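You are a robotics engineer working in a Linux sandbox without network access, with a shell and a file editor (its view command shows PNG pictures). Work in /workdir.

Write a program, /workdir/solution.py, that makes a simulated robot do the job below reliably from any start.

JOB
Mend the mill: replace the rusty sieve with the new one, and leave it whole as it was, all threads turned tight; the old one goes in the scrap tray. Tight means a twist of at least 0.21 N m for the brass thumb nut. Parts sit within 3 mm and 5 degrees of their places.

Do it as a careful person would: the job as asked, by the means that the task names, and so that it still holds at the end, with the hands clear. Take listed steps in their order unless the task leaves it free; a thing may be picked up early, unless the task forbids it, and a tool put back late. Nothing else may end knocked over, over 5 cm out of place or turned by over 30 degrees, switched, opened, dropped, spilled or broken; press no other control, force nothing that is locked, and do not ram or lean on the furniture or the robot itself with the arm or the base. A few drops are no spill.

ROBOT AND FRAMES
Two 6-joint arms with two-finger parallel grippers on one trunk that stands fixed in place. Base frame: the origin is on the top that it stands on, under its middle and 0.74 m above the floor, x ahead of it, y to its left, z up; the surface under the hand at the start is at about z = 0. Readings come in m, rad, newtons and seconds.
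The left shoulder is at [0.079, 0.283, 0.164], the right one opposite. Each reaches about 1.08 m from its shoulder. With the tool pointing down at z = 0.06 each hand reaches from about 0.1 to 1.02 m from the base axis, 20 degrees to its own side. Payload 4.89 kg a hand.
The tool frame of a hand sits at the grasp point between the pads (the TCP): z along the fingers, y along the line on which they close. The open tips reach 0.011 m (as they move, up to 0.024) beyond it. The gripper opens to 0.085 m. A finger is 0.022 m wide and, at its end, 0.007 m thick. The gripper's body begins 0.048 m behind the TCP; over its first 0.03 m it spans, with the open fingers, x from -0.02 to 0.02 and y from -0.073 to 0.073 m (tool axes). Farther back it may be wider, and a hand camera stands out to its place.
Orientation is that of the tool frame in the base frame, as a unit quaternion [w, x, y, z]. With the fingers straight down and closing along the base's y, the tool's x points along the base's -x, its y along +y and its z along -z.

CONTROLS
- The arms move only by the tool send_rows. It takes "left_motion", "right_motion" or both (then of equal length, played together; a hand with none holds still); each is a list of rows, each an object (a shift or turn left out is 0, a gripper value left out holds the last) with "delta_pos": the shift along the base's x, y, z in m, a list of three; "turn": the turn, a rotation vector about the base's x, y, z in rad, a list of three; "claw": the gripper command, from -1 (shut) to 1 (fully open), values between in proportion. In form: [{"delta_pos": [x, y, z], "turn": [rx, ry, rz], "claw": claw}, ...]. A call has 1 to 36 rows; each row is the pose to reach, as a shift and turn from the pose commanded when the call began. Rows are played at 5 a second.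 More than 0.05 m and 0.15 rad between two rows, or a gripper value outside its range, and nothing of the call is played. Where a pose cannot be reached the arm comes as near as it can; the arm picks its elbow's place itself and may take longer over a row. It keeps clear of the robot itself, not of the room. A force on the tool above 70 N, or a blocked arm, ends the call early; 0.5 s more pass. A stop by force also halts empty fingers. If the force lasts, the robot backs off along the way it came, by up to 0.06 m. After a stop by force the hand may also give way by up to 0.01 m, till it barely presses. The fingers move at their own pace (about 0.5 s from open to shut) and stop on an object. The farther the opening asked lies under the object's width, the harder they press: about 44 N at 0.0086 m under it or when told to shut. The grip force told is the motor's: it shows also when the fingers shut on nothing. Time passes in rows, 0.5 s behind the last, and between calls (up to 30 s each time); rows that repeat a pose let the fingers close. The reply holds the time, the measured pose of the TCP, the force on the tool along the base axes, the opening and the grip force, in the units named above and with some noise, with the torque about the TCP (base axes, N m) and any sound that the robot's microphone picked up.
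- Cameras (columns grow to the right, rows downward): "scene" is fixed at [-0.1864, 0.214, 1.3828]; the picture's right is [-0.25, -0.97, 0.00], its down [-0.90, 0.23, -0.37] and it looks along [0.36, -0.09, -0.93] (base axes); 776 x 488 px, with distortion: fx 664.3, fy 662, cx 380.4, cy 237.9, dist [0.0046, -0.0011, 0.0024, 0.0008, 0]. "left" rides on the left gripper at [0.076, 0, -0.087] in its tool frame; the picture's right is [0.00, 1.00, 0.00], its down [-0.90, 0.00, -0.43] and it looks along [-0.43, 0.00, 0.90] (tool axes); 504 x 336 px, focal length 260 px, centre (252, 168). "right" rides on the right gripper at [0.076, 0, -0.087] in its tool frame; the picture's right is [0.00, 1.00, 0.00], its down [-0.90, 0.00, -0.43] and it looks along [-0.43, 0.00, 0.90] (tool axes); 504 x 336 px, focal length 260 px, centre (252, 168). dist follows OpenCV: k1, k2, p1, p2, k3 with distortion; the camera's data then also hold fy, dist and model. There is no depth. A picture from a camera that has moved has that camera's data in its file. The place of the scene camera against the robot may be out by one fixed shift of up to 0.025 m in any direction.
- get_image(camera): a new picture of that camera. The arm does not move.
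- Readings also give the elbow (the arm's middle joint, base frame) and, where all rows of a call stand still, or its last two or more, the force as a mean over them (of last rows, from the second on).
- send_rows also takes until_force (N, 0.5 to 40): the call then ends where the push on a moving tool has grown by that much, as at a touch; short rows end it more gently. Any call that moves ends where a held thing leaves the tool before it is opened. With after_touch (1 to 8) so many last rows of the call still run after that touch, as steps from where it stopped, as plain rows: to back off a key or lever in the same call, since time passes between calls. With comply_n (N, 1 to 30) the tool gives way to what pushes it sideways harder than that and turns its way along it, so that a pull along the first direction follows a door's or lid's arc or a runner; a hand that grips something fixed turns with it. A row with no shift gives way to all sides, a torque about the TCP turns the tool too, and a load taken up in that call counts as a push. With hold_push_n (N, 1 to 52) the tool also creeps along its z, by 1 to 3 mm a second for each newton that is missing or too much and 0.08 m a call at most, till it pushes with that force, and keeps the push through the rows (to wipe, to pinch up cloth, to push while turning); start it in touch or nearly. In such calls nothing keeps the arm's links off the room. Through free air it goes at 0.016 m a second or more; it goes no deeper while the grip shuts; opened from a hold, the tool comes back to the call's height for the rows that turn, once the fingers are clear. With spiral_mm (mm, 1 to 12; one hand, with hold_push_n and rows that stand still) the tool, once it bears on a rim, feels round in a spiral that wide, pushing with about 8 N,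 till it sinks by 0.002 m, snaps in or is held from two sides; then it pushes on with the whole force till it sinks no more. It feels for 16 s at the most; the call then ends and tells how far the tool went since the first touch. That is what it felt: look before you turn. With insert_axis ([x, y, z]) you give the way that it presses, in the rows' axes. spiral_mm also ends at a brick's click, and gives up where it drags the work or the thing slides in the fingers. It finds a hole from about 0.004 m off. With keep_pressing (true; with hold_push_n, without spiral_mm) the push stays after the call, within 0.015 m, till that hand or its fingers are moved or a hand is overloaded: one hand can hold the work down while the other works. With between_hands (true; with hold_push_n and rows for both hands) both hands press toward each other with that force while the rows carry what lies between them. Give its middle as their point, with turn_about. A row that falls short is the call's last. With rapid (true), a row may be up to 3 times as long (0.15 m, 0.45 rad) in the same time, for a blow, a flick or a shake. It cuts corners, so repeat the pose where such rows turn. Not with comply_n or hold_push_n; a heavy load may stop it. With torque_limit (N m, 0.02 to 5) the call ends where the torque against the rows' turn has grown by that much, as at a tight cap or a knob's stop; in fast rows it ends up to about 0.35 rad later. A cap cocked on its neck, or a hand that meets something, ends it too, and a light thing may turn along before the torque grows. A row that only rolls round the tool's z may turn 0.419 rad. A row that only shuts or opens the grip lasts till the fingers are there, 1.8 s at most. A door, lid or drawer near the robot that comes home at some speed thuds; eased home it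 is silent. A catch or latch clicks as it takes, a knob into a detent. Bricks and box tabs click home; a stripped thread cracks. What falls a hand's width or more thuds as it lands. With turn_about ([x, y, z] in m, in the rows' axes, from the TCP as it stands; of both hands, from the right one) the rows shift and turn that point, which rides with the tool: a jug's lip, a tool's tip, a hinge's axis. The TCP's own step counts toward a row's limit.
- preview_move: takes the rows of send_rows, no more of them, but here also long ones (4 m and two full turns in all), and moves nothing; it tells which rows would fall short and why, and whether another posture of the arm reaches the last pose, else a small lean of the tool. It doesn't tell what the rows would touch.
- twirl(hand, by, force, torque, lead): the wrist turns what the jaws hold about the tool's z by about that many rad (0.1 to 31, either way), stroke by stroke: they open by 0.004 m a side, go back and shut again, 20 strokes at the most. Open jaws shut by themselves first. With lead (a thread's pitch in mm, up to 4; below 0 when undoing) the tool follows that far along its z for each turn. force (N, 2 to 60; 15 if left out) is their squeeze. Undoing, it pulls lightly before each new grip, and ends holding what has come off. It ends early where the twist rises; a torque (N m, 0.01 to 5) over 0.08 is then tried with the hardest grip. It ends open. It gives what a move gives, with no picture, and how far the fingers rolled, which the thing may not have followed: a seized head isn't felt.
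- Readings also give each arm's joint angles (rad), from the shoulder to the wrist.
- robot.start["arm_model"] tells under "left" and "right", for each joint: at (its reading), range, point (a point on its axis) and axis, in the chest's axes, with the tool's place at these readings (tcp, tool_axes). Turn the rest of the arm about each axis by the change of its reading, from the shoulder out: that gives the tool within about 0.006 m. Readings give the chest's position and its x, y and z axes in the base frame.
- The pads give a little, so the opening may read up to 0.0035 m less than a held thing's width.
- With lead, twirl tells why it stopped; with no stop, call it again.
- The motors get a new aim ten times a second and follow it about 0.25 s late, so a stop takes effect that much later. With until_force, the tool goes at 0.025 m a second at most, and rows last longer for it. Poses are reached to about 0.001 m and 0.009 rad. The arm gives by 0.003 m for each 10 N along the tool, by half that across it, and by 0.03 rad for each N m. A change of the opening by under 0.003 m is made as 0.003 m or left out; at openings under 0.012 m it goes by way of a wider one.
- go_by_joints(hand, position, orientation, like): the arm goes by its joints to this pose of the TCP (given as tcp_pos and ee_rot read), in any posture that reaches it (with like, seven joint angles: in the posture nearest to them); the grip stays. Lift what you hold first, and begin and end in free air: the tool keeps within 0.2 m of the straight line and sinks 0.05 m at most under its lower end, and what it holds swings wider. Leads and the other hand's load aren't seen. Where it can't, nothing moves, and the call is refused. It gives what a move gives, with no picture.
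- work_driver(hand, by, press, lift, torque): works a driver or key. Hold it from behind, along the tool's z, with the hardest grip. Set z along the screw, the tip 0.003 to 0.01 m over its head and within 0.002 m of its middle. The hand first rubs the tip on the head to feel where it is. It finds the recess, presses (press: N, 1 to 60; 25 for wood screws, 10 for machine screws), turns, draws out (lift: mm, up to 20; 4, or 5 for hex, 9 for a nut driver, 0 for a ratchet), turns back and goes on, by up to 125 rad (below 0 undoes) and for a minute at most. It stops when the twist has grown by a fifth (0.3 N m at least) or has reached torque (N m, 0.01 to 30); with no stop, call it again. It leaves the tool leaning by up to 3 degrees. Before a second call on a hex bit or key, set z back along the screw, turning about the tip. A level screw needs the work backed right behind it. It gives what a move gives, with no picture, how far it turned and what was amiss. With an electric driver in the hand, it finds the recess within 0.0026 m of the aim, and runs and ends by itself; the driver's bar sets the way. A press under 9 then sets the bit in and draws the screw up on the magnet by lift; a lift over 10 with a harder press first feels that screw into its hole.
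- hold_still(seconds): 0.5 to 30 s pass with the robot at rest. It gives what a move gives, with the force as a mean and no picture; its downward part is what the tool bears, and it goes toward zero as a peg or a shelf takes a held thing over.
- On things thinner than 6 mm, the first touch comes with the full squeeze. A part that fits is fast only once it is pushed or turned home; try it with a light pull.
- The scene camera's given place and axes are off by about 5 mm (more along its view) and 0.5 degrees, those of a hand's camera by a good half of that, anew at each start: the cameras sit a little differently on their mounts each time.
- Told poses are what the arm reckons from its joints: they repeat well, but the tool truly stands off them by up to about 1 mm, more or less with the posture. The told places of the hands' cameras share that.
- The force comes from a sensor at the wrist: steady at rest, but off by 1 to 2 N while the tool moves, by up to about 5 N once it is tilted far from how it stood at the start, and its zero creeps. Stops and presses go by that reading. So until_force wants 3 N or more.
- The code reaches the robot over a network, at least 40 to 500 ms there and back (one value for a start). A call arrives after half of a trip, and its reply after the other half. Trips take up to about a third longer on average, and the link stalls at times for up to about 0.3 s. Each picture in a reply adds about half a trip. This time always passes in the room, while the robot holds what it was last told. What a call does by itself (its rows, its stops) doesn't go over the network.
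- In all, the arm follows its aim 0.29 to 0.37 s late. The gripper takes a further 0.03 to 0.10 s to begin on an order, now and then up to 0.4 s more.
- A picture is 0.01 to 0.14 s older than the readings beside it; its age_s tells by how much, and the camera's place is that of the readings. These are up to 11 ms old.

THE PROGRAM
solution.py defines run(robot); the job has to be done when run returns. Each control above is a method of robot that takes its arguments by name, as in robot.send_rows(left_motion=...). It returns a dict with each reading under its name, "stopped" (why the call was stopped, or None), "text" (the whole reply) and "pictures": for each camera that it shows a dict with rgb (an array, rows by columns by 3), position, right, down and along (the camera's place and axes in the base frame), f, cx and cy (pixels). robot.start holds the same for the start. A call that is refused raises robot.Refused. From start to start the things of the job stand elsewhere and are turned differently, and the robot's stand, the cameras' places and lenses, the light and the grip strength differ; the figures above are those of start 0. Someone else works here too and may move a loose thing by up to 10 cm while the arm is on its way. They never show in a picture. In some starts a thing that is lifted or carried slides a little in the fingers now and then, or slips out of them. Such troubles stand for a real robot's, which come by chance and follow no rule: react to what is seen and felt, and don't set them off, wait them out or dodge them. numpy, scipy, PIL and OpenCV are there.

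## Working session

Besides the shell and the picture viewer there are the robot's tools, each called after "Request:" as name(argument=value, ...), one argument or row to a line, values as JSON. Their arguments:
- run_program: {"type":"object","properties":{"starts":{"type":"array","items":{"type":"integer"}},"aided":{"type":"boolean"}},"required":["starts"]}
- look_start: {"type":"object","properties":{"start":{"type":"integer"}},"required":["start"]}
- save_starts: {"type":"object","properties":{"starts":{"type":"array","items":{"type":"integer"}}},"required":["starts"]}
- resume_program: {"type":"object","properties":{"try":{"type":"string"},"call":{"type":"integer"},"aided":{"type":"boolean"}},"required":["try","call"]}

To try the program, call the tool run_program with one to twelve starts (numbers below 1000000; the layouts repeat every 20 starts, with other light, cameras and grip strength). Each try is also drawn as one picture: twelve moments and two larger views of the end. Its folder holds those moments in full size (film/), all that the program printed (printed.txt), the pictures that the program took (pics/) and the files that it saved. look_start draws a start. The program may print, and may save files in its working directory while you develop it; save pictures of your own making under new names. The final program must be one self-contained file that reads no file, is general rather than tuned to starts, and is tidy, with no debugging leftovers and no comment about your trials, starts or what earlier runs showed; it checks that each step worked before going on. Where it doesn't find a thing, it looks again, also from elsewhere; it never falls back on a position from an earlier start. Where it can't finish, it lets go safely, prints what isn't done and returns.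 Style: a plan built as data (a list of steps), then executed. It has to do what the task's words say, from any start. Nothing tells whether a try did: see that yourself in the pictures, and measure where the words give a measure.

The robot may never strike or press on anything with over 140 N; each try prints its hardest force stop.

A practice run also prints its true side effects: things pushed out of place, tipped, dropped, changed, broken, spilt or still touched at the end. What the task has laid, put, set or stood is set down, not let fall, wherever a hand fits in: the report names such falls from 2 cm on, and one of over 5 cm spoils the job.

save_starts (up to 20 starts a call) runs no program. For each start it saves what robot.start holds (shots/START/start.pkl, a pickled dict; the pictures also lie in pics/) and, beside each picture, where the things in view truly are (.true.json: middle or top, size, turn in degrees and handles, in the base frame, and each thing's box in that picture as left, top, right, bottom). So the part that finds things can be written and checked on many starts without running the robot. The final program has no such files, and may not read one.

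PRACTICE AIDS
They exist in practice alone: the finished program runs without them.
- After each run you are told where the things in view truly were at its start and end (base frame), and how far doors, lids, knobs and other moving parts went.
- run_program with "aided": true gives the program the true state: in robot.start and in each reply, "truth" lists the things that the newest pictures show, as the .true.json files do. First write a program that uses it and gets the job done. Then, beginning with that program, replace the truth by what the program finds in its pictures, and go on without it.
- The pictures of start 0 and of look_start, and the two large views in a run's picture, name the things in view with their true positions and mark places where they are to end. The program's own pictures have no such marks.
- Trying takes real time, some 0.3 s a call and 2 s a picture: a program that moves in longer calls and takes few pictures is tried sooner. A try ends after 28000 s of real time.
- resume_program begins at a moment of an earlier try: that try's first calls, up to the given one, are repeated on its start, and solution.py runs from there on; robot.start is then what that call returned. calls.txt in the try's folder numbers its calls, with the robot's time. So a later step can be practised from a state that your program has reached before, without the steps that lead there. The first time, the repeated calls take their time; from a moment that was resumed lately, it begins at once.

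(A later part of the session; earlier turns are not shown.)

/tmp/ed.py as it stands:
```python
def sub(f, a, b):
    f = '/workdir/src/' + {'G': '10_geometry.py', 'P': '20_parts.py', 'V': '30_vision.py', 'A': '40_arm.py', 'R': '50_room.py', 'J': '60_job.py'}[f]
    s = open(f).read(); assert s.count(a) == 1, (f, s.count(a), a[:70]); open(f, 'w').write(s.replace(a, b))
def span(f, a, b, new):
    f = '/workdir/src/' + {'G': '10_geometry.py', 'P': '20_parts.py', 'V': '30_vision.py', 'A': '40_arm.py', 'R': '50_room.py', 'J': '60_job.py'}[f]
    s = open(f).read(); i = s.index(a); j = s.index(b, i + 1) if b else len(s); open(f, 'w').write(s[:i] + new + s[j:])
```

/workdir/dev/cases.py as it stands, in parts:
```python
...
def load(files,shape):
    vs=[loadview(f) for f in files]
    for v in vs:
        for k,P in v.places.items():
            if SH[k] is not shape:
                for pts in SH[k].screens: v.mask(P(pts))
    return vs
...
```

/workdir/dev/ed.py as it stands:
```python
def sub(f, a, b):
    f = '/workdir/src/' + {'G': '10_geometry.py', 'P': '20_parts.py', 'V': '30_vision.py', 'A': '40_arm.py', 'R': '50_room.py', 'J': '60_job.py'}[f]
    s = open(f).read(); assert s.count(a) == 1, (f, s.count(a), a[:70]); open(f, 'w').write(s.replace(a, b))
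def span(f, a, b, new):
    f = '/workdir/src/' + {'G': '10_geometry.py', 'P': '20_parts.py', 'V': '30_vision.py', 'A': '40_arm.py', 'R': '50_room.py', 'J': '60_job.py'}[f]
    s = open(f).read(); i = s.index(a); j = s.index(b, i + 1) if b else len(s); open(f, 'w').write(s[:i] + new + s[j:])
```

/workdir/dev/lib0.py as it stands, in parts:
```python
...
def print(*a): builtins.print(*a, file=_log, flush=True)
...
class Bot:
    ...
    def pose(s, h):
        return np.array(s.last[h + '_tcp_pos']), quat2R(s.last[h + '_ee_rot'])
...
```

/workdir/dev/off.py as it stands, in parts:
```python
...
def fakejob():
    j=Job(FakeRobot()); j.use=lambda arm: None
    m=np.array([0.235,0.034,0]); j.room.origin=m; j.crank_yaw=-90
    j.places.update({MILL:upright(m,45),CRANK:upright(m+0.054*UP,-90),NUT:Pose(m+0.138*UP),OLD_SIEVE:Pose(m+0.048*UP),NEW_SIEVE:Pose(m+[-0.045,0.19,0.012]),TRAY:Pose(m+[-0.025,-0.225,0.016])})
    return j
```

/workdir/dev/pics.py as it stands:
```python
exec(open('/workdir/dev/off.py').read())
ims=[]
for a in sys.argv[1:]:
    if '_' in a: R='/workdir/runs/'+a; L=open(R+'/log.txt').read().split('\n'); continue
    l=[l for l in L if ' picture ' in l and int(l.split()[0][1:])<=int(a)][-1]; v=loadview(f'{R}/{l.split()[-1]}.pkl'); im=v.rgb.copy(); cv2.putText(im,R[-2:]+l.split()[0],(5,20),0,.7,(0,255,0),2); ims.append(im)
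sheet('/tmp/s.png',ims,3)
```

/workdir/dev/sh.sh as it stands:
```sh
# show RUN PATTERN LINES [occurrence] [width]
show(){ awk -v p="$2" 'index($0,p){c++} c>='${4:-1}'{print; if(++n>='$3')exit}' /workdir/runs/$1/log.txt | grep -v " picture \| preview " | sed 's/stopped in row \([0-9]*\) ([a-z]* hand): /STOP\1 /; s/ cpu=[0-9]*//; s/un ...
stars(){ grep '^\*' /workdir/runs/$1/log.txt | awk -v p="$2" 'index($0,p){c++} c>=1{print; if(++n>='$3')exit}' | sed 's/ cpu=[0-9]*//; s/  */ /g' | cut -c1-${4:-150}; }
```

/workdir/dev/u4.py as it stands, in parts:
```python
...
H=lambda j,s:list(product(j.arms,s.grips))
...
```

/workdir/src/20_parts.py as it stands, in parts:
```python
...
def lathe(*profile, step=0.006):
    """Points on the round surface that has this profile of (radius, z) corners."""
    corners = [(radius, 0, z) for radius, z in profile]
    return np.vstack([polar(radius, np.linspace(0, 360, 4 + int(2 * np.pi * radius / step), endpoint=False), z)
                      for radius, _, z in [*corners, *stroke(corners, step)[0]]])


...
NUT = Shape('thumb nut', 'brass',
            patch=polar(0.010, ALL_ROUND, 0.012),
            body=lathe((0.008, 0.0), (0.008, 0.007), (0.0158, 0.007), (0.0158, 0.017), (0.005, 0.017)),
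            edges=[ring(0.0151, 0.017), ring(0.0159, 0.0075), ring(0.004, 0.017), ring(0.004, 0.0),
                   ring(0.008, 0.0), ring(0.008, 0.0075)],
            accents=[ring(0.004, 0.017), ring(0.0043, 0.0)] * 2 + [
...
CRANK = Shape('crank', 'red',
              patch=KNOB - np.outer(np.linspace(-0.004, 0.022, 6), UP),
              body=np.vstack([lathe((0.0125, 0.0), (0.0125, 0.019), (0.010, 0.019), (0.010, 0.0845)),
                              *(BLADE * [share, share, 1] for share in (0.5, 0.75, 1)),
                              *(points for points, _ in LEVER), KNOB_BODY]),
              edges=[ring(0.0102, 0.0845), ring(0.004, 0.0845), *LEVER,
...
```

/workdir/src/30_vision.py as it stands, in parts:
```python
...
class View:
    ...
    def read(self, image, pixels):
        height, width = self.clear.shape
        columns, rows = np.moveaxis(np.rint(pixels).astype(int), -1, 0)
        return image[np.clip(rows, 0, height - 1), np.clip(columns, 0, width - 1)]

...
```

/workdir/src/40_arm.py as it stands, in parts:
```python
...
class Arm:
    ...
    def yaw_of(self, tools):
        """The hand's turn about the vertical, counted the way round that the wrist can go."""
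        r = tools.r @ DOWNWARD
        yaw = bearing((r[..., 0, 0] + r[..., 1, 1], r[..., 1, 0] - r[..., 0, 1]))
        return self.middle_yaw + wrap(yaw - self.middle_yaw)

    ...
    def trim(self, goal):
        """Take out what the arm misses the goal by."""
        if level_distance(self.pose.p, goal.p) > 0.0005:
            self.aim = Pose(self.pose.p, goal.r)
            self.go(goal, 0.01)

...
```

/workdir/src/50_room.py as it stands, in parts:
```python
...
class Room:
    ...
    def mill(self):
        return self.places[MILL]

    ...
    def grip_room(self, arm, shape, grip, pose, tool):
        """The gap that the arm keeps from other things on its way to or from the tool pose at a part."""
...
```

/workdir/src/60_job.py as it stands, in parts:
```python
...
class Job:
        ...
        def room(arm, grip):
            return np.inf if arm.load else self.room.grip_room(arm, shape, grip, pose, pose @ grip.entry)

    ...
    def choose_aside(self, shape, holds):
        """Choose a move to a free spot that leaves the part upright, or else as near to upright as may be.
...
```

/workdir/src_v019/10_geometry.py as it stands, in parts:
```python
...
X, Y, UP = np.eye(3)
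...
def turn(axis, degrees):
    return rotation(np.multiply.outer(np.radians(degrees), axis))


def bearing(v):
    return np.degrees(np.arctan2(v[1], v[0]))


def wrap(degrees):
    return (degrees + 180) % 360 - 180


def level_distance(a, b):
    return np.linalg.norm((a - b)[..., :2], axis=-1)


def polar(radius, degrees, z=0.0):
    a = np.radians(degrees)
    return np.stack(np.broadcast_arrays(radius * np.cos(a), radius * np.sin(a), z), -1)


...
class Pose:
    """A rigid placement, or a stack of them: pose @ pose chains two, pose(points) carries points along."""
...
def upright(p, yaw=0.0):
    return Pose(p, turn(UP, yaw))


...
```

```bash
cd /workdir && . dev/sh.sh; for s in 52 61 60; do echo "== $s"; stars 023_start$s "DROP ('thumb" 22 170; done
```

```text
== 52
* DROP ('thumb nut', 'on') at r=0.085
* !!!!! put the thumb nut on the post: the thumb nut slipped out of the fingers
* mill mill p=[286.8 -0.3 0. ] yaw=42.6 tilt=0.0 merit=0.92 ERR=[ 0.3 -1.4 0. ] trueyaw=-92.0 truetilt=0
* hunt far thumb nut p=[302.8 -5.6 70.4] yaw=-143.1 tilt=93.9 merit=0.76 ERR=[-0.8 -0.1 -1.2] trueyaw=40.0 truetilt=91
* hunt near thumb nut p=[303.3 -5.8 71. ] yaw=-137.3 tilt=93.2 merit=0.71 ERR=[-0.3 -0.3 -0.4] trueyaw=40.0 truetilt=91
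* choose right margin 0.005 thick 0.02 cost 0.30 take 119/30 leave 36/38 exits 1 crank p=[ 440. -237. 61.1] yaw=165.4 tilt=60.0 merit=0.00
* choose right margin 0.005 thick 0.02 cost 0.30 take 119/30 leave 6/38 exits 1 crank p=[ 449.5 -245.7 61.1] yaw=135.4 tilt=60.0 merit=0.00
* choose right margin 0.005 thick 0.02 cost 0.30 take 119/30 leave 6/38 exits 1 crank p=[ 449.5 -125.7 61.1] yaw=135.4 tilt=60.0 merit=0.00
* choose right margin 0.005 thick 0.02 cost 0.30 take 119/45 leave 40/31 exits 1 crank p=[ 440. -237. 61.1] yaw=165.4 tilt=60.0 merit=0.00
* choose right margin 0.005 thick 0.02 cost 0.30 take 119/45 leave 10/31 exits 1 crank p=[ 449.5 -245.7 61.1] yaw=135.4 tilt=60.0 merit=0.00
* choose right margin 0.005 thick 0.02 cost 0.40 take -61/30 leave 36/38 exits 1 crank p=[ 416.9 -281.1 61.1] yaw=-14.6 tilt=60.0 merit=0.00
* confirm crank p=[ 2.868e+02 -2.000e-01 5.400e+01] yaw=-91.0 tilt=0.0 merit=0.64 ERR=[-0.5 -1.2 -0. ] trueyaw=-90.0 truetilt=1
* confirm crank p=[286.3 0.7 54. ] yaw=-89.7 tilt=0.0 merit=0.48 ERR=[-0.6 -0.3 -0. ] trueyaw=-90.0 truetilt=1
* confirm crank p=[ 2.821e+02 -2.000e-01 5.400e+01] yaw=-87.9 tilt=0.0 merit=0.45 ERR=[-5.3 -1.2 -0. ] trueyaw=-84.0 truetilt=0
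* lift binds [0. 0.4 0.5]
* held [ 3.4 1. -14.3] crank p=[285.1 0.8 171.6] yaw=-80.0 tilt=0.0 merit=0.70 ERR=[-0.9 0.1 0.6] trueyaw=-78.0 truetilt=1
* held [ 0.2 -0.1 -0.2] crank p=[285.7 0.6 185.3] yaw=-78.7 tilt=0.0 merit=0.66 ERR=[ 0. -0. 0.3] trueyaw=-78.0 truetilt=1
* choose right margin 0.005 thick 0.02 cost 0.40 take 18/30 leave 27/30 exits 1 crank p=[ 428.5 -139. 12. ] yaw=-2.8 tilt=0.0 merit=0.00
* confirm crank p=[ 426.5 -140.2 12. ] yaw=-2.0 tilt=0.0 merit=0.85 ERR=[-0.5 -1.8 0. ] trueyaw=-2.0 truetilt=0
* hunt far thumb nut p=[ 572. -154. 77.5] yaw=-6.0 tilt=27.5 merit=-0.26 ERR=[-712.7 347.5 816.1] trueyaw=150.0 truetilt=180
* hunt far thumb nut p=[ 223.1 -164. 49.5] yaw=62.1 tilt=80.8 merit=-0.29 ERR=[-1054.6 327.5 781.9] trueyaw=150.0 truetilt=180
* hunt far thumb nut p=[ 525.5 -129. 143.1] yaw=-52.5 tilt=65.9 merit=-0.17 ERR=[-750.5 372.4 877.6] trueyaw=150.0 truetilt=180
== 61
* DROP ('thumb nut', 'off') at r=0.016
* !!!!! unscrew the thumb nut: the thumb nut slipped out of the fingers
* mill mill p=[234.5 31. 0. ] yaw=45.4 tilt=0.0 merit=0.92 ERR=[-0.2 -1.9 0. ] trueyaw=-89.0 truetilt=0
* hunt far thumb nut p=[259.7 5.4 70.6] yaw=2.2 tilt=87.6 merit=0.70 ERR=[ 1.9 -7.3 -0. ] trueyaw=-7.0 truetilt=91
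* hunt near thumb nut p=[255.2 28.1 71.2] yaw=-172.7 tilt=85.6 merit=0.66 ERR=[ 0.7 -1.2 0.9] trueyaw=-7.0 truetilt=91
* hunt far thumb nut p=[253.3 29.4 75.1] yaw=-161.7 tilt=104.8 merit=0.50 ERR=[-0.7 0.4 1.9] trueyaw=-7.0 truetilt=91
* hunt near thumb nut p=[254.5 28.7 72.5] yaw=-3.8 tilt=95.2 merit=0.59 ERR=[ 0.2 -0.6 0.7] trueyaw=-7.0 truetilt=91
* hunt far thumb nut p=[269.9 21.4 80.9] yaw=119.5 tilt=116.3 merit=0.48 ERR=[6.3 0.8 6.1] trueyaw=-7.0 truetilt=91
* hunt near thumb nut p=[254.6 28.1 69.1] yaw=8.2 tilt=82.9 merit=0.59 ERR=[ 0.2 -1.2 -0.9] trueyaw=-7.0 truetilt=91
* hunt far thumb nut p=[262.5 8.8 72.3] yaw=-158.4 tilt=93.9 merit=0.36 ERR=[ 3.4 -4.3 0.7] trueyaw=-7.0 truetilt=91
* hunt far thumb nut p=[253.6 29.3 72.5] yaw=33.5 tilt=97.5 merit=0.52 ERR=[-0.6 0.1 0.4] trueyaw=-7.0 truetilt=91
* hunt near thumb nut p=[254.3 28.4 71.4] yaw=44.3 tilt=91.9 merit=0.60 ERR=[ 0.1 -0.9 0.1] trueyaw=-7.0 truetilt=91
* hunt far thumb nut p=[253.9 28.3 70.8] yaw=-166.6 tilt=90.1 merit=0.55 ERR=[-0.1 -1. -0.2] trueyaw=-7.0 truetilt=91
* hunt near thumb nut p=[254.3 28.3 71.4] yaw=-169.1 tilt=92.0 merit=0.61 ERR=[ 0.2 -0.9 0.2] trueyaw=-7.0 truetilt=91
* ===== lay the thumb nut aside
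* choose right margin 0.005 thick 0.02 cost 0.30 take 120/30 leave 68/36 exits 1 crank p=[ 392.6 -185.5 61.1] yaw=-164.1 tilt=60.0 merit=0.00
* confirm crank p=[234.7 31.6 54. ] yaw=-87.8 tilt=0.0 merit=0.94 ERR=[ 0.3 -0.3 -0. ] trueyaw=-88.0 truetilt=1
* confirm crank p=[234.4 30.9 54. ] yaw=-88.1 tilt=0.0 merit=0.90 ERR=[-0.1 -1.1 -0. ] trueyaw=-88.0 truetilt=1
* confirm crank p=[233.8 30.2 54. ] yaw=-80.8 tilt=0.0 merit=0.88 ERR=[-0.5 -0.5 -0. ] trueyaw=-80.0 truetilt=0
* held [ 0.1 -0.1 -1.4] crank p=[233.7 29.3 184.7] yaw=-80.2 tilt=0.0 merit=0.85 ERR=[-0.4 -1.4 -1.3] trueyaw=-80.0 truetilt=0
* choose right margin 0.005 thick 0.02 cost 0.30 take 53/30 leave 60/30 exits 1 crank p=[ 352.5 -130.4 12. ] yaw=-150.2 tilt=0.0 merit=0.00
* confirm crank p=[ 357.5 -127. 12. ] yaw=-150.9 tilt=0.0 merit=1.01 ERR=[-0.4 -1.2 0. ] trueyaw=-150.0 truetilt=0
== 60
* DROP ('thumb nut', 'off') at r=0.063
* !!!!! unscrew the thumb nut: the thumb nut slipped out of the fingers
* mill mill p=[241.6 16.5 0. ] yaw=47.7 tilt=0.0 merit=0.90 ERR=[-1. -0.6 0. ] trueyaw=-87.0 truetilt=0
* hunt far thumb nut p=[265. -8.8 78.9] yaw=44.9 tilt=143.6 merit=0.83 ERR=[-0.3 -0.9 0. ] trueyaw=-18.0 truetilt=138
* hunt near thumb nut p=[265.3 -8.8 79.4] yaw=-114.5 tilt=142.9 merit=0.81 ERR=[-0.1 -1. 0.6] trueyaw=-18.0 truetilt=138
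* ===== lay the thumb nut aside
* choose right margin 0.005 thick 0.02 cost 0.30 take 123/30 leave 96/31 exits 1 crank p=[ 394. -201. 61.1] yaw=-136.4 tilt=60.0 merit=0.00
* confirm crank p=[242.2 15.1 54. ] yaw=-85.9 tilt=0.0 merit=0.93 ERR=[ 0.4 -1.8 -0. ] trueyaw=-86.0 truetilt=1
* confirm crank p=[242. 15.8 54. ] yaw=-85.9 tilt=0.0 merit=0.94 ERR=[ 0.2 -1.1 -0. ] trueyaw=-86.0 truetilt=1
* confirm crank p=[240.8 15.9 54. ] yaw=-83.4 tilt=0.0 merit=0.89 ERR=[-0.2 -1. -0. ] trueyaw=-85.0 truetilt=1
* held [ 0.5 0.6 -1.9] crank p=[240.8 16.3 184.3] yaw=-83.9 tilt=0.1 merit=0.84 ERR=[-0.3 -0.7 -1.7] trueyaw=-85.0 truetilt=1
* choose right margin 0.005 thick 0.02 cost 0.30 take 90/30 leave 63/30 exits 1 crank p=[ 399.6 -105.3 12. ] yaw=-147.2 tilt=0.0 merit=0.00
* confirm crank p=[ 403.4 -100.7 12. ] yaw=-144.3 tilt=0.0 merit=1.00 ERR=[ 0.6 -0.6 0. ] trueyaw=-145.0 truetilt=0
* hunt far thumb nut p=[ 349.8 -433.5 35.6] yaw=171.1 tilt=99.9 merit=0.40 ERR=[ 3.8 11.7 25.2] trueyaw=-178.0 truetilt=0
* hunt far thumb nut p=[ 427.5 -100.3 30.5] yaw=-170.2 tilt=119.6 merit=-0.21 ERR=[ 81.6 359.5 17.3] trueyaw=-178.0 truetilt=0
* hunt far thumb nut p=[ 351.4 -386.5 66.3] yaw=-30.4 tilt=34.2 merit=0.17 ERR=[ 4.7 63.5 64.3] trueyaw=-178.0 truetilt=0
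* hunt far thumb nut p=[482.8 127.1 162.4] yaw=-47.6 tilt=46.5 merit=-0.01 ERR=[145.9 581.2 159.3] trueyaw=-178.0 truetilt=0
* hunt far thumb nut p=[152.2 -19. 129.6] yaw=34.5 tilt=85.0 merit=0.28 ERR=[-195.9 440.7 121.3] trueyaw=-178.0 truetilt=0
* hunt far thumb nut p=[336. 3.4 136. ] yaw=-70.9 tilt=16.1 merit=-0.06 ERR=[ -6.6 458.7 135.2] trueyaw=-178.0 truetilt=0
* hunt far thumb nut p=[ 327.3 -174.6 79. ] yaw=-51.4 tilt=17.7 merit=0.16 ERR=[-15.9 275.8 78.1] trueyaw=-178.0 truetilt=0
* !!!!! lay the thumb nut aside: the thumb nut was not found
* mill mill p=[240.9 16.6 0. ] yaw=47.7 tilt=0.0 merit=0.93 ERR=[-0.6 -0.5 0. ] trueyaw=-87.0 truetilt=0
```

```bash
cd /workdir && . dev/sh.sh; show 023_start52 "cost 0.30 take 119/30 leave 36/38" 75 1 150 | grep -v "^\* choose"; echo; grep -a "hunt far thumb" runs/023_start61/log.txt | tail -3 | cut -c1-160; grep -an "picture" runs/023_start52/log.txt | awk -F'[:# ]' '$3>335 && $3<400{printf "%s:%s ", $3,$5}'
```

```text
#309 [644] r [273.9 21. 215.1] yaw=-61/30 w=38.5 F=[-0.2, -0.2, -0.7] Mz=-0.03 
* confirm crank p=[ 2.868e+02 -2.000e-01 5.400e+01] yaw=-91.0 tilt=0.0 merit=0.64 ERR=[-0.5 -1.2 -0. ] trueyaw=-90.0 truetilt=1
#311 [646] r [273.9 22.1 214.9] yaw=-61/30 w=38.5 F=[-0.5, -0.3, -0.2] Mz=-0.01 
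#312 [650] r [274.5 22.2 149.1] yaw=-61/30 w=38.5 F=[-0.2, -0.3, 0.0] Mz=-0.02 {'uf': 6} 
* confirm crank p=[286.3 0.7 54. ] yaw=-89.7 tilt=0.0 merit=0.48 ERR=[-0.6 -0.3 -0. ] trueyaw=-90.0 truetilt=1
#314 [651] r [272.7 23.6 147.8] yaw=-61/30 w=38.5 F=[-0.5, 0.0, -0.5] Mz=-0.04 
#315 [654] r [282.9 5.7 114.1] yaw=-61/30 w=38.5 F=[-0.6, 0.1, -0.2] Mz=0.01 {'uf': 5} 
#316 [656] r [282.9 6.1 114.1] yaw=-61/30 w=18.5 F=[-0.8, -0.2, -0.4] Mz=0.03 
* confirm crank p=[ 2.821e+02 -2.000e-01 5.400e+01] yaw=-87.9 tilt=0.0 merit=0.45 ERR=[-5.3 -1.2 -0. ] trueyaw=-84.0 truetilt=0
#318 [658] r [282.9 5.8 129. ] yaw=-61/30 w=19.1 F=[-0.8, 0.2, 0.1] Mz=-0.03 {'uf': 5} STOP5 the force on the tool changed 
* lift binds [0. 0.4 0.5]
#319 [660] r [282.9 6.1 129. ] yaw=-61/30 w=18.7 F=[-0.4, 0.5, 0.5] Mz=-0.03 {'uf': 10} STOP3 the force on the tool changed 
#320 [666] r [282.4 6.1 246. ] yaw=-59/30 w=18.7 F=[-0.9, 0.1, -2.5] Mz=-0.01 {'uf': 5} 
* held [ 3.4 1. -14.3] crank p=[285.1 0.8 171.6] yaw=-80.0 tilt=0.0 merit=0.70 ERR=[-0.9 0.1 0.6] trueyaw=-78.0 truetilt=1
#322 [668] r [282.8 6. 259.9] yaw=-59/30 w=18.7 F=[-0.9, 0.2, -2.5] Mz=-0.02 {'uf': 5} 
* held [ 0.2 -0.1 -0.2] crank p=[285.7 0.6 185.3] yaw=-78.7 tilt=0.0 merit=0.66 ERR=[ 0. -0. 0.3] trueyaw=-78.0 truetilt=1
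#324 [672] r [ 396.8 -309.6 260.9] yaw=19/30 w=18.7 F=[-0.2, 0.6, -2.2] Mz=-0.08 
#325 [678] r [ 397.4 -309.5 112.3] yaw=18/30 w=18.7 F=[-0.4, 0.4, -2.3] Mz=-0.06 {'uf': 5} heard: thud, thud, thud
#326 [680] r [ 397.2 -309.4 115.5] yaw=18/30 w=18.7 F=[0.2, 0.4, -1.9] Mz=-0.06 
#327 [686] r [ 441. -223.4 128.2] yaw=30/42 w=18.7 F=[-1.4, -0.7, -0.8] Mz=0.08 {'uf': 8} 
#328 [688] r [ 440.6 -223.7 158.1] yaw=30/42 w=18.7 F=[-1.6, -0.1, -1.6] Mz=0.08 
#329 [691] r [ 397.3 -308.9 195.6] yaw=18/30 w=18.7 F=[-0.1, 0.4, -2.5] Mz=-0.06 
#331 [694] r [ 421.6 -139.9 143.3] yaw=18/30 w=18.7 F=[-0.1, -0.1, -2.6] Mz=-0.03 
#332 [695] r [ 421.7 -140. 121. ] yaw=18/30 w=18.7 F=[-0.2, 0.5, -1.9] Mz=-0.06 
#333 [698] r [ 422.1 -140.1 95.6] yaw=18/30 w=18.7 F=[-0.2, 0.3, -1.9] Mz=-0.05 {'uf': 4} 
#334 [700] r [ 422.3 -139.7 88. ] yaw=18/30 w=18.7 F=[0.2, 0.6, -0.5] Mz=-0.06 {'uf': 3.5} STOP7 the force on the tool changed 
#335 [701] r [ 422.3 -139.7 88. ] yaw=18/30 w=38.5 F=[0.0, 0.3, -0.8] Mz=-0.06 
#336 [703] r [ 402.8 -146.6 122.3] yaw=18/30 w=38.5 F=[0.9, 1.1, -1.5] Mz=-0.09 
* confirm crank p=[ 426.5 -140.2 12. ] yaw=-2.0 tilt=0.0 merit=0.85 ERR=[-0.5 -1.8 0. ] trueyaw=-2.0 truetilt=0
#339 [705] r [ 403.2 -146.5 214.8] yaw=18/30 w=38.5 F=[-0.2, 0.6, -1.5] Mz=-0.1 
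#340 [708] r [ 458.1 -258.3 276.4] yaw=0/26 w=85.1 F=[-0.9, 1.5, 0.2] Mz=0.04 
#343 [713] r [ 439.9 -221.2 273.6] yaw=-105/1 w=85.1 F=[0.0, 0.4, -0.1] Mz=-0.03 
#346 [718] r [ 389.1 -268.7 274.1] yaw=15/0 w=85.1 F=[0.2, 0.9, -0.5] Mz=-0.03 
#349 [722] r [ 456. -288.8 273.6] yaw=135/0 w=85.1 F=[-0.6, 0.9, -0.5] Mz=-0.03 
* hunt far thumb nut p=[ 572. -154. 77.5] yaw=-6.0 tilt=27.5 merit=-0.26 ERR=[-712.7 347.5 816.1] trueyaw=150.0 truetilt=180
#352 [734] r [3.123e+02 2.000e-01 2.758e+02] yaw=-0/26 w=85.1 F=[-0.1, 0.6, 0.3] Mz=0.02 
#355 [739] r [293.2 37.5 274. ] yaw=-105/0 w=85.1 F=[-0.2, 0.2, -0.2] Mz=-0.03 
#358 [744] r [242.7 -10. 273.7] yaw=15/0 w=85.1 F=[0.0, 0.9, -0.3] Mz=-0.02 
#361 [748] r [308.9 -30.1 273.4] yaw=135/1 w=85.1 F=[-0.3, 0.8, 0.1] Mz=-0.03 
* hunt far thumb nut p=[ 223.1 -164. 49.5] yaw=62.1 tilt=80.8 merit=-0.29 ERR=[-1054.6 327.5 781.9] trueyaw=150.0 truetilt=180
#364 [760] r [ 398.8 -198.6 276. ] yaw=0/26 w=85.1 F=[-1.0, 1.5, 0.9] Mz=0.05 
#367 [765] r [ 379.8 -161.3 274. ] yaw=-105/0 w=85.1 F=[0.2, 0.0, 0.0] Mz=-0.03 
#370 [769] r [ 329. -209.1 273.4] yaw=15/0 w=85.1 F=[0.1, 0.7, -0.2] Mz=-0.02 
#373 [774] r [ 395.9 -229.1 273.8] yaw=135/1 w=85.1 F=[-1.0, 0.6, 0.0] Mz=-0.04 
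* hunt far thumb nut p=[ 525.5 -129. 143.1] yaw=-52.5 tilt=65.9 merit=-0.17 ERR=[-750.5 372.4 877.6] trueyaw=150.0 truetilt=180
#375 [784] r [ 419.5 -420.7 359.8] yaw=0/1 w=85.1 F=[-0.8, 0.7, 0.0] Mz=-0.04 
#377 [787] l [398.7 201.4 275.8] yaw=0/25 w=84.7 F=[-1.3, -0.8, 0.4] Mz=-0.02 
#380 [792] l [379.4 163.8 273.6] yaw=105/0 w=84.7 F=[0.0, -0.7, -0.2] Mz=0.02 

* hunt far thumb nut p=[143.   -4.7 127.6] yaw=32.5 tilt=85.2 merit=0.32 ERR=[-787.1  767.1  669.4] trueyaw=107.0 truetilt=23 cpu=485
* hunt far thumb nut p=[222.8 -14.2  71.6] yaw=-60.8 tilt=23.0 merit=-0.23 ERR=[-701.1  753.9  620.4] trueyaw=107.0 truetilt=23 cpu=492
* hunt far thumb nut p=[ 156.  -131.5   18.9] yaw=103.1 tilt=35.1 merit=-0.17 ERR=[-773.9  633.5  566.9] trueyaw=107.0 truetilt=23 cpu=500
337:071_r 341:072_r 344:073_r 347:074_r 350:075_r 353:076_r 356:077_r 359:078_r 362:079_r 365:080_r 368:081_r 371:082_r 374:083_r 378:084_l 381:085_l 384:086_l 387:087_l 391:088_l 396:089_l 
```

```bash
cd /workdir && cat > dev/track.py <<'E'
# track.py RUN NAME first last : true positions of a thing at each picture
import sys,pickle,re
R='/workdir/runs/'+sys.argv[1]; a,b=int(sys.argv[3]),int(sys.argv[4]); last=None
for l in open(R+'/log.txt'):
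    m=re.match(r'#(\d+) picture (\S+)',l)
    if m and a<=int(m[1])<=b:
        p=pickle.load(open(f'{R}/{m[2]}.pkl','rb')); row=[(t['name'][-9:],[round(x*1000) for x in t.get('centre',t.get('top'))],t.get('tilt')) for t in p['truth'] or [] if any(n in t['name'] for n in sys.argv[2].split(','))]
        if row!=last: print(m[1],m[2],row)
        last=row
E
for s in 52 54 57 58 59 60 61; do echo == $s; n=$(grep -a -B3 "DROP ('thumb" runs/023_start$s/log.txt | grep -ao "^#[0-9]*" | tail -1 | tr -d '#'); python3 dev/track.py 023_start$s "thumb nut" $n $((n+200)) | grep -v "\[\]" | head -12; done
```

```text
== 52
271 057_r [('thumb nut', [309, -12, 71], 91)]
317 068_r [('thumb nut', [310, -11, 72], 90)]
321 069_r [('thumb nut', [284, -41, 188], 91)]
323 070_r [('thumb nut', [283, -42, 202], 91)]
337 071_r [('thumb nut', [1283, -498, -731], 180)]
== 54
97 016_r [('thumb nut', [241, -1, 63], 179)]
136 027_r [('thumb nut', [241, -2, 64], 180)]
138 028_r [('thumb nut', [241, -3, 195], 179)]
152 029_r [('thumb nut', [381, -208, 28], 90)]
196 040_r [('thumb nut', [379, -209, 28], 90)]
198 041_r [('thumb nut', [379, -209, 86], 90)]
208 042_r [('thumb nut', [400, -226, 21], 0)]
== 57
418 093_r [('thumb nut', [285, 23, 70], 76)]
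513 114_r [('thumb nut', [252, 10, 59], 180)]
603 134_r [('thumb nut', [256, 12, 59], 180)]
605 135_r [('thumb nut', [256, 12, 197], 180)]
== 58
98 016_r [('thumb nut', [319, 1, 64], 179)]
== 59
99 016_r [('thumb nut', [277, 37, 66], 19)]
143 027_r [('thumb nut', [279, 37, 66], 18)]
145 028_r [('thumb nut', [278, 37, 198], 18)]
158 029_r [('thumb nut', [394, -218, 21], 0)]
202 040_r [('thumb nut', [394, -219, 21], 0)]
204 041_r [('thumb nut', [394, -218, 79], 0)]
211 042_r [('thumb nut', [398, -233, 21], 0)]
== 60
98 016_r [('thumb nut', [262, -4, 72], 138)]
137 027_r [('thumb nut', [261, -4, 72], 138)]
139 028_r [('thumb nut', [262, -3, 204], 138)]
154 029_r [('thumb nut', [343, -453, 9], 0)]
== 61
98 016_r [('thumb nut', [256, 21, 71], 91)]
```

```bash
cd /workdir && . dev/sh.sh; for s in 60 61; do echo == $s; show 023_start$s "* held [ 0.5 0.6 -1.9]" 0 >/dev/null; grep -a "^#1[3-9][0-9] \|^#2[0-6][0-9] " runs/023_start$s/log.txt | grep -a -B4 -A2 "heard" | grep -v picture | cut -c1-150; done; echo == 58; show 023_start58 "===== lay the thumb nut aside" 44 1 165
```

```text
== 60
#136 [284] r [238.5  20.9 114.2] yaw=124/30 w=19.1 F=[1.0, -0.5, 1.8] Mz=-0.02   
#138 [291] r [238.1  20.7 246.5] yaw=124/30 w=19.1 F=[-0.1, -0.5, -0.5] Mz=0.0 {'until_force': 5}  
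#140 [295] r [ 387.4 -166.2  246.3] yaw=90/30 w=18.5 F=[-0.6, -1.0, -0.4] Mz=-0.02   heard: thud
#141 [302] r [ 387.8 -166.8   80. ] yaw=90/30 w=18.5 F=[-0.7, -0.9, -0.1] Mz=0.0 {'until_force': 5} stopped in row 19 (right hand): the force on the t
#142 [304] r [ 387.7 -166.6   84.5] yaw=90/30 w=18.5 F=[-0.5, -0.6, -0.2] Mz=-0.01   
== 61
== 58
* ===== lay the thumb nut aside
* choose right margin 0.005 thick 0.02 cost 0.30 take 121/30 leave 42/40 exits 1 crank p=[ 452.3 -202.2 61.1] yaw=171.9 tilt=60.0 merit=0.00
* choose right margin 0.005 thick 0.02 cost 0.30 take 121/30 leave 42/40 exits 1 crank p=[ 452.3 -142.2 61.1] yaw=171.9 tilt=60.0 merit=0.00
* choose right margin 0.005 thick 0.02 cost 0.30 take 121/45 leave 46/35 exits 1 crank p=[ 452.3 -202.2 61.1] yaw=171.9 tilt=60.0 merit=0.00
* choose right margin 0.005 thick 0.02 cost 0.30 take 121/45 leave 46/35 exits 1 crank p=[ 452.3 -142.2 61.1] yaw=171.9 tilt=60.0 merit=0.00
* choose right margin 0.005 thick 0.02 cost 0.30 take 151/45 leave 65/17 exits 1 crank p=[ 452.3 -202.2 61.1] yaw=171.9 tilt=60.0 merit=0.00
* choose right margin 0.005 thick 0.02 cost 0.40 take -59/30 leave 12/40 exits 1 crank p=[ 425.9 -122.5 61.1] yaw=-38.1 tilt=60.0 merit=0.00
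#210 [423] r [339.4 -17.3 214.9] yaw=135/0 w=84.8 F=[0.4, -0.1, -0.2] Mz=-0.02 
#211 [429] r [271.4 33.1 214.6] yaw=-58/30 w=38.0 F=[-0.5, 1.7, -0.6] Mz=-0.05 
* confirm crank p=[284.6 11.6 54. ] yaw=-82.3 tilt=0.0 merit=0.60 ERR=[ 0.9 0.7 -0. ] trueyaw=-88.0 truetilt=1
#213 [431] r [269.1 32.1 214.6] yaw=-52/30 w=38.0 F=[0.4, 2.5, -0.6] Mz=-0.13 
#214 [435] r [269.3 32.3 149. ] yaw=-52/30 w=38.0 F=[0.1, 2.3, -0.7] Mz=-0.14 {'uf': 6} 
* confirm crank p=[284.2 11.7 54. ] yaw=-89.0 tilt=0.0 merit=0.59 ERR=[-1.5 0.7 -0. ] trueyaw=-88.0 truetilt=1
#216 [436] r [270.9 33.8 149. ] yaw=-52/30 w=38.0 F=[-0.2, 2.2, -0.8] Mz=-0.09 
* !!!!! lay the thumb nut aside: the right hand was held up on its way
#217 [437] r [270.9 33.8 149. ] yaw=-52/30 w=46.0 F=[-0.3, 2.3, -0.7] Mz=-0.08 
#218 [440] r [258.4 49.6 183.7] yaw=-52/30 w=46.0 F=[0.0, 1.4, -1.1] Mz=-0.08 {'uf': 8} 
#219 [441] r [258.6 49.8 214.8] yaw=-52/30 w=46.0 F=[-0.3, 2.0, -0.3] Mz=-0.11 
#221 [445] r [313.5 11.7 385.4] yaw=0/25 w=85.3 F=[0.4, -0.5, 0.0] Mz=-0.05 
* mill mill p=[285.4 10.5 0. ] yaw=46.7 tilt=0.0 merit=0.86 ERR=[-0.7 -1. 0. ] trueyaw=-88.0 truetilt=0
* choose right margin 0.005 thick 0.02 cost 0.30 take 121/30 leave 42/40 exits 1 crank p=[ 452.2 -202.2 61.1] yaw=172.0 tilt=60.0 merit=0.00
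* choose right margin 0.005 thick 0.02 cost 0.30 take 121/30 leave 42/40 exits 1 crank p=[ 452.2 -142.2 61.1] yaw=172.0 tilt=60.0 merit=0.00
* choose right margin 0.005 thick 0.02 cost 0.30 take 121/45 leave 46/35 exits 1 crank p=[ 452.2 -202.2 61.1] yaw=172.0 tilt=60.0 merit=0.00
* choose right margin 0.005 thick 0.02 cost 0.30 take 121/45 leave 46/35 exits 1 crank p=[ 452.2 -142.2 61.1] yaw=172.0 tilt=60.0 merit=0.00
* choose right margin 0.005 thick 0.02 cost 0.30 take 151/45 leave 66/17 exits 1 crank p=[ 452.2 -202.2 61.1] yaw=172.0 tilt=60.0 merit=0.00
* choose right margin 0.005 thick 0.02 cost 0.40 take -59/30 leave 12/40 exits 1 crank p=[ 426. -122.6 61.1] yaw=-38.0 tilt=60.0 merit=0.00
#233 [451] r [270.2 33.7 215.2] yaw=-59/30 w=38.4 F=[0.1, 1.8, -0.2] Mz=-0.07 
* confirm crank p=[284.8 11.6 54. ] yaw=-79.9 tilt=0.0 merit=0.57 ERR=[ 1.8 0.9 -0. ] trueyaw=-88.0 truetilt=1
#235 [453] r [267.9 31.1 214.9] yaw=-50/30 w=38.4 F=[-0.1, 1.6, -0.8] Mz=-0.06 
#236 [457] r [268.1 31.1 149.1] yaw=-50/30 w=38.4 F=[-0.2, 1.9, 0.0] Mz=-0.07 {'uf': 6} 
* confirm crank p=[284.4 11.8 54. ] yaw=-89.0 tilt=0.0 merit=0.58 ERR=[-1.3 0.8 -0. ] trueyaw=-88.0 truetilt=1
#238 [458] r [270.9 34.2 148.9] yaw=-50/30 w=38.4 F=[-0.5, 2.1, -0.2] Mz=-0.07 
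* !!!!! lay the thumb nut aside: the right hand was held up on its way
#239 [459] r [270.9 34.2 148.8] yaw=-50/30 w=46.4 F=[-0.6, 2.1, -0.3] Mz=-0.07 
#240 [462] r [257.5 49.5 183.6] yaw=-50/30 w=46.4 F=[0.0, 1.6, -1.4] Mz=-0.07 {'uf': 8} 
#241 [463] r [257.6 49.4 214.6] yaw=-50/30 w=46.4 F=[-0.1, 2.2, -0.9] Mz=-0.14 
#243 [467] r [314. 12. 385.4] yaw=0/25 w=85.3 F=[0.3, -0.3, -0.2] Mz=-0.04 
* mill mill p=[285.3 10.9 0. ] yaw=46.7 tilt=0.0 merit=0.87 ERR=[-0.9 -0.5 0. ] trueyaw=-88.0 truetilt=0
```

```bash
cd /workdir && python3 - <<'E'
import sys; sys.path.insert(0,'dev')
from ed import *
sub('A',"self.aim = Pose(self.pose.p, goal.r)","self.aim = Pose(self.pose.p, self.aim.r)")
E
cat dev/u4.py | head -30
cat > dev/u11.py <<'E'
exec(open('/workdir/dev/u4.py').read().split("if __name__")[0])
def sample(j,tilt,rng):
    tree=cKDTree(np.vstack([j.room.mill(lathe((0.058,0.05),(0.058,0.06),(0.097,0.117),step=0.002)),j.room.mill(lathe((0.0102,0.05),(0.0102,0.072),step=0.002))]))
    while True:
        R=turn(UP,rng.uniform(0,360))@turn(X,tilt); P=Pose(r=R); P=P+(-P(NUT.middle)*[1,1,0]+(0.050-P(NUT.body)[:,2].min())*UP+j.room.mill.p+polar(rng.uniform(.016,.05),rng.uniform(0,360)))
        if tree.query(P(NUT.body))[0].min()>0.0012 and level_distance(P(NUT.body),j.room.mill.p).min()>0.0102: return P
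if __name__=='__main__':
  rng=np.random.default_rng(int(sys.argv[1]))
  for tilt in map(int,sys.argv[2].split(',')):
    for k in range(int(sys.argv[3])):
        j=fakejob(); j.places[CRANK]=upright(j.room.mill.p+[0.13,-0.14,0.012],-90); P=j.places[NUT]=sample(j,tilt,rng); c=P(NUT.middle)-j.room.mill.p; t=time.time()
        tag=f'tilt {tilt} r {np.hypot(*c[:2])*1000:.0f} at {bearing(c):.0f} axis-radial {wrap(bearing(P.r[:,2])-bearing(c)):.0f}'
        try: arm,g,rest=j.choose_aside(NUT,H(j,NUT))
        except Trouble: print(tag,'FAIL',f'{time.time()-t:.0f}s',flush=True); continue
        a=P@g.entry; print(tag,arm.side,f'thick {g.thickness} cost {g.cost:.2f} play {g.play} entry {arm.yaw_of(a):.0f}/{180-a.tilt:.0f} rest {rest.tilt:.0f} room {j.room.grip_room(arm,NUT,g,P,a)*1000:.1f} {time.time()-t:.0f}s',flush=True)
E
(timeout 500 python3 dev/u11.py 0 0,90 10 > /tmp/a.txt &  timeout 500 python3 dev/u11.py 1 180,44 10 > /tmp/b.txt; wait); cat /tmp/a.txt /tmp/b.txt
```

```text
exec(open('/workdir/dev/off.py').read())
H=lambda j,s:list(product(j.arms,s.grips))
def show(j,tag,shape):
    t=time.time()
    try: arm,g,rest=j.choose_aside(shape,H(j,shape))
    except Trouble as e: print(tag,'FAIL',f'{time.time()-t:.1f}s'); return
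    P=j.places[shape]; a,b=g.hoisted(shape,P)@g.tool,rest@g.tool
    w=j.room.way(arm,Load(shape,g,g.tool.inverse),a,rest)
    print(tag,arm.side,f'thick {g.thickness} cost {g.cost:.2f} entry {180-(P@g.entry).tilt:.0f} take {arm.yaw_of(a):.0f}/{180-a.tilt:.0f}',f'leave {arm.yaw_of(b):.0f}/{180-b.tilt:.0f}',(rest.p-j.room.origin)*1000,round(rest.tilt),'room',round(j.room.grip_room(arm,shape,g,P,P@g.entry),4),round(j.room.grip_room(arm,shape,g,rest,rest@g.tool),4),'exits',len(w[0]),f'{time.time()-t:.1f}s')
def lying(shape,p,yaw,tilt,spin=0):
    T=Pose(r=turn(UP,yaw)@turn(Y,tilt)@turn(UP,spin)); return T+np.r_[p[:2]-T(shape.middle)[:2],BOARD_Z-T(shape.body)[:,2].min()]
if __name__=='__main__':
  rng=np.random.default_rng(0)
  for k in range(6):
    j=fakejob(); o=j.room.origin
    j.places[CRANK]=upright(o+[0.14,-0.25,0.012],-90); j.places[NUT]=Pose(o+[0.12,-0.12,0.012]); j.places[OLD_SIEVE]=Pose(j.places[TRAY].p)
    j.places[NEW_SIEVE]=lying(NEW_SIEVE,o+polar(rng.uniform(0.15,0.2),rng.uniform(90,120)),rng.uniform(0,360),152)
    show(j,'upside-down sieve',NEW_SIEVE)
tilt 0 r 41 at -164 axis-radial 164 right thick 0.032 cost 0.40 play 0.018 entry 8/0 rest 0 room 2.0 7s
tilt 0 r 30 at 10 axis-radial -10 left thick 0.032 cost 0.90 play 0.018 entry 18/15 rest 0 room 6.7 5s
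tilt 0 r 39 at -127 axis-radial 127 right thick 0.032 cost 0.40 play 0.018 entry 45/0 rest 0 room 2.0 7s
tilt 0 r 29 at -1 axis-radial 1 left thick 0.032 cost 0.90 play 0.018 entry 12/15 rest 0 room 6.3 5s
tilt 0 r 39 at -126 axis-radial 126 right thick 0.032 cost 0.40 play 0.018 entry 53/0 rest 0 room 2.0 7s
tilt 0 r 29 at 49 axis-radial -49 left thick 0.032 cost 0.90 play 0.018 entry 38/15 rest 0 room 6.6 5s
tilt 0 r 34 at 112 axis-radial -112 left thick 0.032 cost 0.80 play 0.018 entry -70/15 rest 0 room 6.6 6s
tilt 0 r 35 at 116 axis-radial -116 left thick 0.032 cost 0.40 play 0.018 entry -51/0 rest 0 room 2.0 7s
tilt 0 r 27 at 141 axis-radial -141 right thick 0.032 cost 0.80 play 0.018 entry -26/15 rest 0 room 7.0 4s
tilt 0 r 37 at -26 axis-radial 26 right thick 0.032 cost 0.60 play 0.018 entry -22/0 rest 0 room 2.0 7s
tilt 90 r 37 at -2 axis-radial 65 FAIL 27s
tilt 90 r 32 at -87 axis-radial -21 right thick 0.032 cost 0.70 play 0.018 entry 72/15 rest 44 room 3.3 6s
tilt 90 r 34 at -77 axis-radial 166 right thick 0.032 cost 0.60 play 0.018 entry 89/0 rest 44 room 5.1 4s
tilt 90 r 41 at -104 axis-radial 163 right thick 0.032 cost 0.80 play 0.018 entry 59/0 rest 44 room 3.7 5s
tilt 90 r 32 at 84 axis-radial 122 FAIL 19s
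tilt 90 r 31 at -25 axis-radial 129 FAIL 23s
tilt 90 r 40 at 6 axis-radial -86 FAIL 23s
tilt 90 r 33 at -26 axis-radial -152 right thick 0.032 cost 0.30 play 0.01 entry 3/0 rest 44 room 1.8 5s
tilt 90 r 31 at -12 axis-radial 46 right thick 0.032 cost 0.60 play 0.01 entry 34/0 rest 44 room 0.8 6s
tilt 90 r 25 at 87 axis-radial 25 left thick 0.032 cost 0.70 play 0.018 entry -68/15 rest 44 room 6.6 4s
tilt 180 r 30 at -162 axis-radial 10 right thick 0.032 cost 0.70 play 0.018 entry 28/15 rest 180 room 3.2 22s
tilt 180 r 32 at -7 axis-radial 18 left thick 0.032 cost 1.00 play 0.01 entry -19/15 rest 180 room 1.6 20s
tilt 180 r 41 at -165 axis-radial 61 FAIL 20s
tilt 180 r 37 at -30 axis-radial -141 right thick 0.032 cost 0.70 play 0.01 entry 160/15 rest 180 room 0.5 20s
tilt 180 r 34 at 165 axis-radial 119 right thick 0.032 cost 0.70 play 0.018 entry -16/15 rest 180 room 3.2 16s
tilt 180 r 38 at -53 axis-radial -15 FAIL 17s
tilt 180 r 33 at -89 axis-radial -178 right thick 0.032 cost 0.70 play 0.018 entry 93/15 rest 180 room 3.3 15s
tilt 180 r 38 at -70 axis-radial 58 right thick 0.032 cost 0.70 play 0.01 entry 107/15 rest 180 room 1.6 15s
tilt 180 r 30 at -148 axis-radial 20 right thick 0.032 cost 0.70 play 0.018 entry 22/15 rest 180 room 2.7 13s
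tilt 180 r 39 at -29 axis-radial -52 FAIL 18s
tilt 44 r 38 at 137 axis-radial 171 right thick 0.032 cost 0.60 play 0.018 entry -52/1 rest 0 room 3.1 5s
tilt 44 r 38 at 155 axis-radial 16 left thick 0.032 cost 0.70 play 0.01 entry -9/14 rest 0 room 2.0 5s
tilt 44 r 37 at -68 axis-radial -69 right thick 0.032 cost 0.50 play 0.01 entry 67/23 rest 0 room 0.8 6s
tilt 44 r 34 at 71 axis-radial -38 left thick 0.032 cost 0.70 play 0.01 entry -147/14 rest 0 room 0.6 7s
tilt 44 r 25 at -85 axis-radial 22 right thick 0.032 cost 0.70 play 0.018 entry 116/14 rest 0 room 7.8 4s
tilt 44 r 39 at 164 axis-radial -103 FAIL 37s
tilt 44 r 45 at -98 axis-radial -140 FAIL 35s
tilt 44 r 31 at 132 axis-radial -91 FAIL 32s
tilt 44 r 36 at -30 axis-radial -147 right thick 0.032 cost 0.50 play 0.01 entry 3/1 rest 0 room 1.0 4s
tilt 44 r 33 at 28 axis-radial 131 FAIL 26s
```

```bash
cd /workdir && . dev/sh.sh; stars 023_start53 "DROP ('crank" 6 170; echo; show 023_start60 "DROP ('crank" 75 1 150 | grep -v "yaw=.*w=8[45]" | head -48; n=$(grep -a -m1 -B8 "no room to move" runs/023_start53/log.txt | grep -ao "^#[0-9]*" | tail -1 | tr -d '#'); echo $n; m=$(grep -a -m1 -B30 "crank is stuck" runs/023_start60/log.txt | grep -ao "^#[0-9]*" | head -1 | tr -d '#'); echo $m; python3 dev/pics.py 023_start53 $((n-14)) $((n-5)) $((n+4)) 023_start60 $((m-10)) $((m+4)) $((m+12))
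```

```text
* DROP ('crank', 'on') at r=0.154
* !!!!! put the crank back: the crank slipped out of the fingers
* mill mill p=[235.9 28. 0. ] yaw=45.0 tilt=0.0 merit=0.96 ERR=[1. 1.3 0. ] trueyaw=-91.0 truetilt=0
* hunt far crank p=[465.8 -93.1 56.2] yaw=-125.2 tilt=124.7 merit=0.68 ERR=[1.6 1.9 0.5] trueyaw=-126.0 truetilt=124
* hunt near crank p=[465.5 -93.2 56.2] yaw=-125.3 tilt=124.8 merit=0.76 ERR=[1. 1.7 0.5] trueyaw=-126.0 truetilt=124
* !!!!! put the crank back: there is no room to move the crank

* DROP ('crank', 'on') at r=0.106
#508 [1101] r [326.2 -44.3 270.8] yaw=64/1 w=28.4 F=[0.7, -0.5, -0.7] Mz=-0.01 
* !!!!! put the crank back: the crank slipped out of the fingers
#509 [1102] r [326.2 -44.3 270.7] yaw=64/1 w=38.5 F=[0.7, -0.3, -0.6] Mz=-0.01 
#510 [1104] r [326.1 -44.3 310.9] yaw=64/1 w=38.5 F=[0.5, -0.1, -1.1] Mz=-0.03 
* mill mill p=[241.6 15.7 0. ] yaw=47.7 tilt=0.0 merit=1.00 ERR=[-1. -1.4 0. ] trueyaw=-87.0 truetilt=0
* hunt far crank p=[474.8 -94. 45.7] yaw=-36.5 tilt=108.0 merit=0.81 ERR=[ 0.8 -1.5 -1.1] trueyaw=-36.0 truetilt=108
* hunt near crank p=[473.8 -93.7 46.2] yaw=-36.7 tilt=108.1 merit=0.80 ERR=[-0.2 -1.3 -0.6] trueyaw=-36.0 truetilt=108
* choose left margin 0.005 thick 0.02 cost 0.40 take -122/49 leave -117/60 exits 3 crank p=[279.6 274.7 12. ] yaw=-27.2 tilt=0.0 merit=0.00
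#548 [1204] l [ 419.8 -161.3 215.3] yaw=-122/49 w=38.1 F=[0.3, -1.2, -2.6] Mz=0.17 
* confirm crank p=[474.4 -92.5 46.9] yaw=-37.1 tilt=108.2 merit=0.80 ERR=[0.1 0.1 0.1] trueyaw=-36.0 truetilt=108
#550 [1206] l [ 420.5 -159.4 215.3] yaw=-122/49 w=38.1 F=[0.8, -1.8, -3.1] Mz=0.25 
#551 [1213] l [ 419.6 -159.5 65. ] yaw=-122/49 w=38.1 F=[0.8, -2.3, -2.1] Mz=0.29 {'uf': 6} 
* confirm crank p=[474. -91.6 47.3] yaw=-36.8 tilt=108.4 merit=0.80 ERR=[0.1 0.9 0.4] trueyaw=-36.0 truetilt=108
#553 [1214] l [ 420. -158.7 65. ] yaw=-122/49 w=38.1 F=[0.6, -2.2, -1.7] Mz=0.27 
#554 [1217] l [ 441.9 -137.7 39.5] yaw=-122/49 w=38.1 F=[0.3, -2.5, -1.5] Mz=0.25 {'uf': 5} 
#555 [1218] l [ 441.8 -137.8 39.5] yaw=-122/49 w=38.1 F=[0.8, -2.5, -1.6] Mz=0.29 
#556 [1220] l [ 441.8 -137.8 39.6] yaw=-122/49 w=19.6 F=[0.0, -2.2, -1.8] Mz=0.25 
* confirm crank p=[473.3 -91.6 47. ] yaw=-36.6 tilt=108.1 merit=0.51 ERR=[0.5 0.7 0.5] trueyaw=-36.0 truetilt=108
#558 [1223] l [ 441.8 -137.4 45. ] yaw=-122/49 w=19.6 F=[0.2, -1.8, -4.2] Mz=0.19 {'uf': 5} 
#559 [1224] l [ 440.4 -137. 44.9] yaw=-122/49 w=20.0 F=[0.2, -2.0, -4.4] Mz=0.21 {'uf': 5} STOP3 the force on the tool changed 
* lift binds [ 0.2 0.2 -2.6]
#560 [1225] l [ 441.4 -137.4 45.7] yaw=-122/49 w=20.0 F=[-0.1, -1.7, -3.8] Mz=0.18 {'uf': 10} 
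#561 [1227] l [ 438.6 -137.9 45.4] yaw=-122/49 w=20.0 F=[0.4, -2.1, -3.7] Mz=0.24 {'uf': 5} STOP3 the force on the tool changed 
* lift binds [ 0.4 0.1 -1.9]
#562 [1228] l [ 442.1 -138.2 46.1] yaw=-122/50 w=20.0 F=[0.5, -2.0, -4.3] Mz=0.23 {'uf': 10} 
#563 [1230] l [ 437.8 -137.6 45.6] yaw=-122/50 w=20.0 F=[0.5, -2.1, -3.7] Mz=0.24 {'uf': 5} STOP3 the force on the tool changed 
* lift binds [ 0.5 0.1 -1.9]
#564 [1231] l [ 442.2 -137.8 44.7] yaw=-122/49 w=20.0 F=[0.3, -1.9, -4.0] Mz=0.21 {'uf': 10} 
#565 [1232] l [ 436.3 -137.4 45.1] yaw=-122/49 w=19.6 F=[1.0, -2.1, -3.9] Mz=0.28 {'uf': 5} STOP3 the force on the tool changed 
* lift binds [ 1. 0.1 -2.1]
#566 [1234] l [ 442.1 -137.4 45.6] yaw=-123/49 w=19.6 F=[-0.1, -2.6, -3.5] Mz=0.23 {'uf': 10} 
#567 [1235] l [ 432.5 -137.3 45.8] yaw=-122/50 w=19.1 F=[0.4, -2.1, -4.0] Mz=0.24 {'uf': 5} STOP4 the force on the tool changed 
* lift binds [ 0.4 0.1 -2.2]
#568 [1237] l [ 443. -137.2 45.4] yaw=-122/50 w=19.1 F=[0.0, -2.0, -3.8] Mz=0.22 {'uf': 10} 
#569 [1238] l [ 442.9 -137.2 45.4] yaw=-122/49 w=38.5 F=[0.3, -1.6, -2.6] Mz=0.18 
#570 [1240] l [ 421.5 -159.2 71.2] yaw=-122/49 w=38.5 F=[0.6, -1.6, -2.8] Mz=0.21 
* !!!!! put the crank back: the crank is stuck
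#571 [1241] l [ 421.6 -159.1 71.1] yaw=-122/49 w=46.4 F=[0.4, -1.8, -3.0] Mz=0.21 
#572 [1244] l [ 399.7 -180. 96.6] yaw=-122/49 w=46.4 F=[0.6, -1.5, -2.9] Mz=0.2 {'uf': 8} 
#573 [1246] l [ 399.5 -180.2 214.3] yaw=-123/49 w=46.4 F=[1.2, -1.8, -3.0] Mz=0.27 
#574 [1251] l [420.6 419.8 359.5] yaw=-0/0 w=46.4 F=[0.1, -0.7, -0.6] Mz=0.0 
* mill mill p=[241.2 16.1 0. ] yaw=47.7 tilt=0.0 merit=0.99 ERR=[-0.4 -1. 0. ] trueyaw=-87.0 truetilt=0
223
549
```

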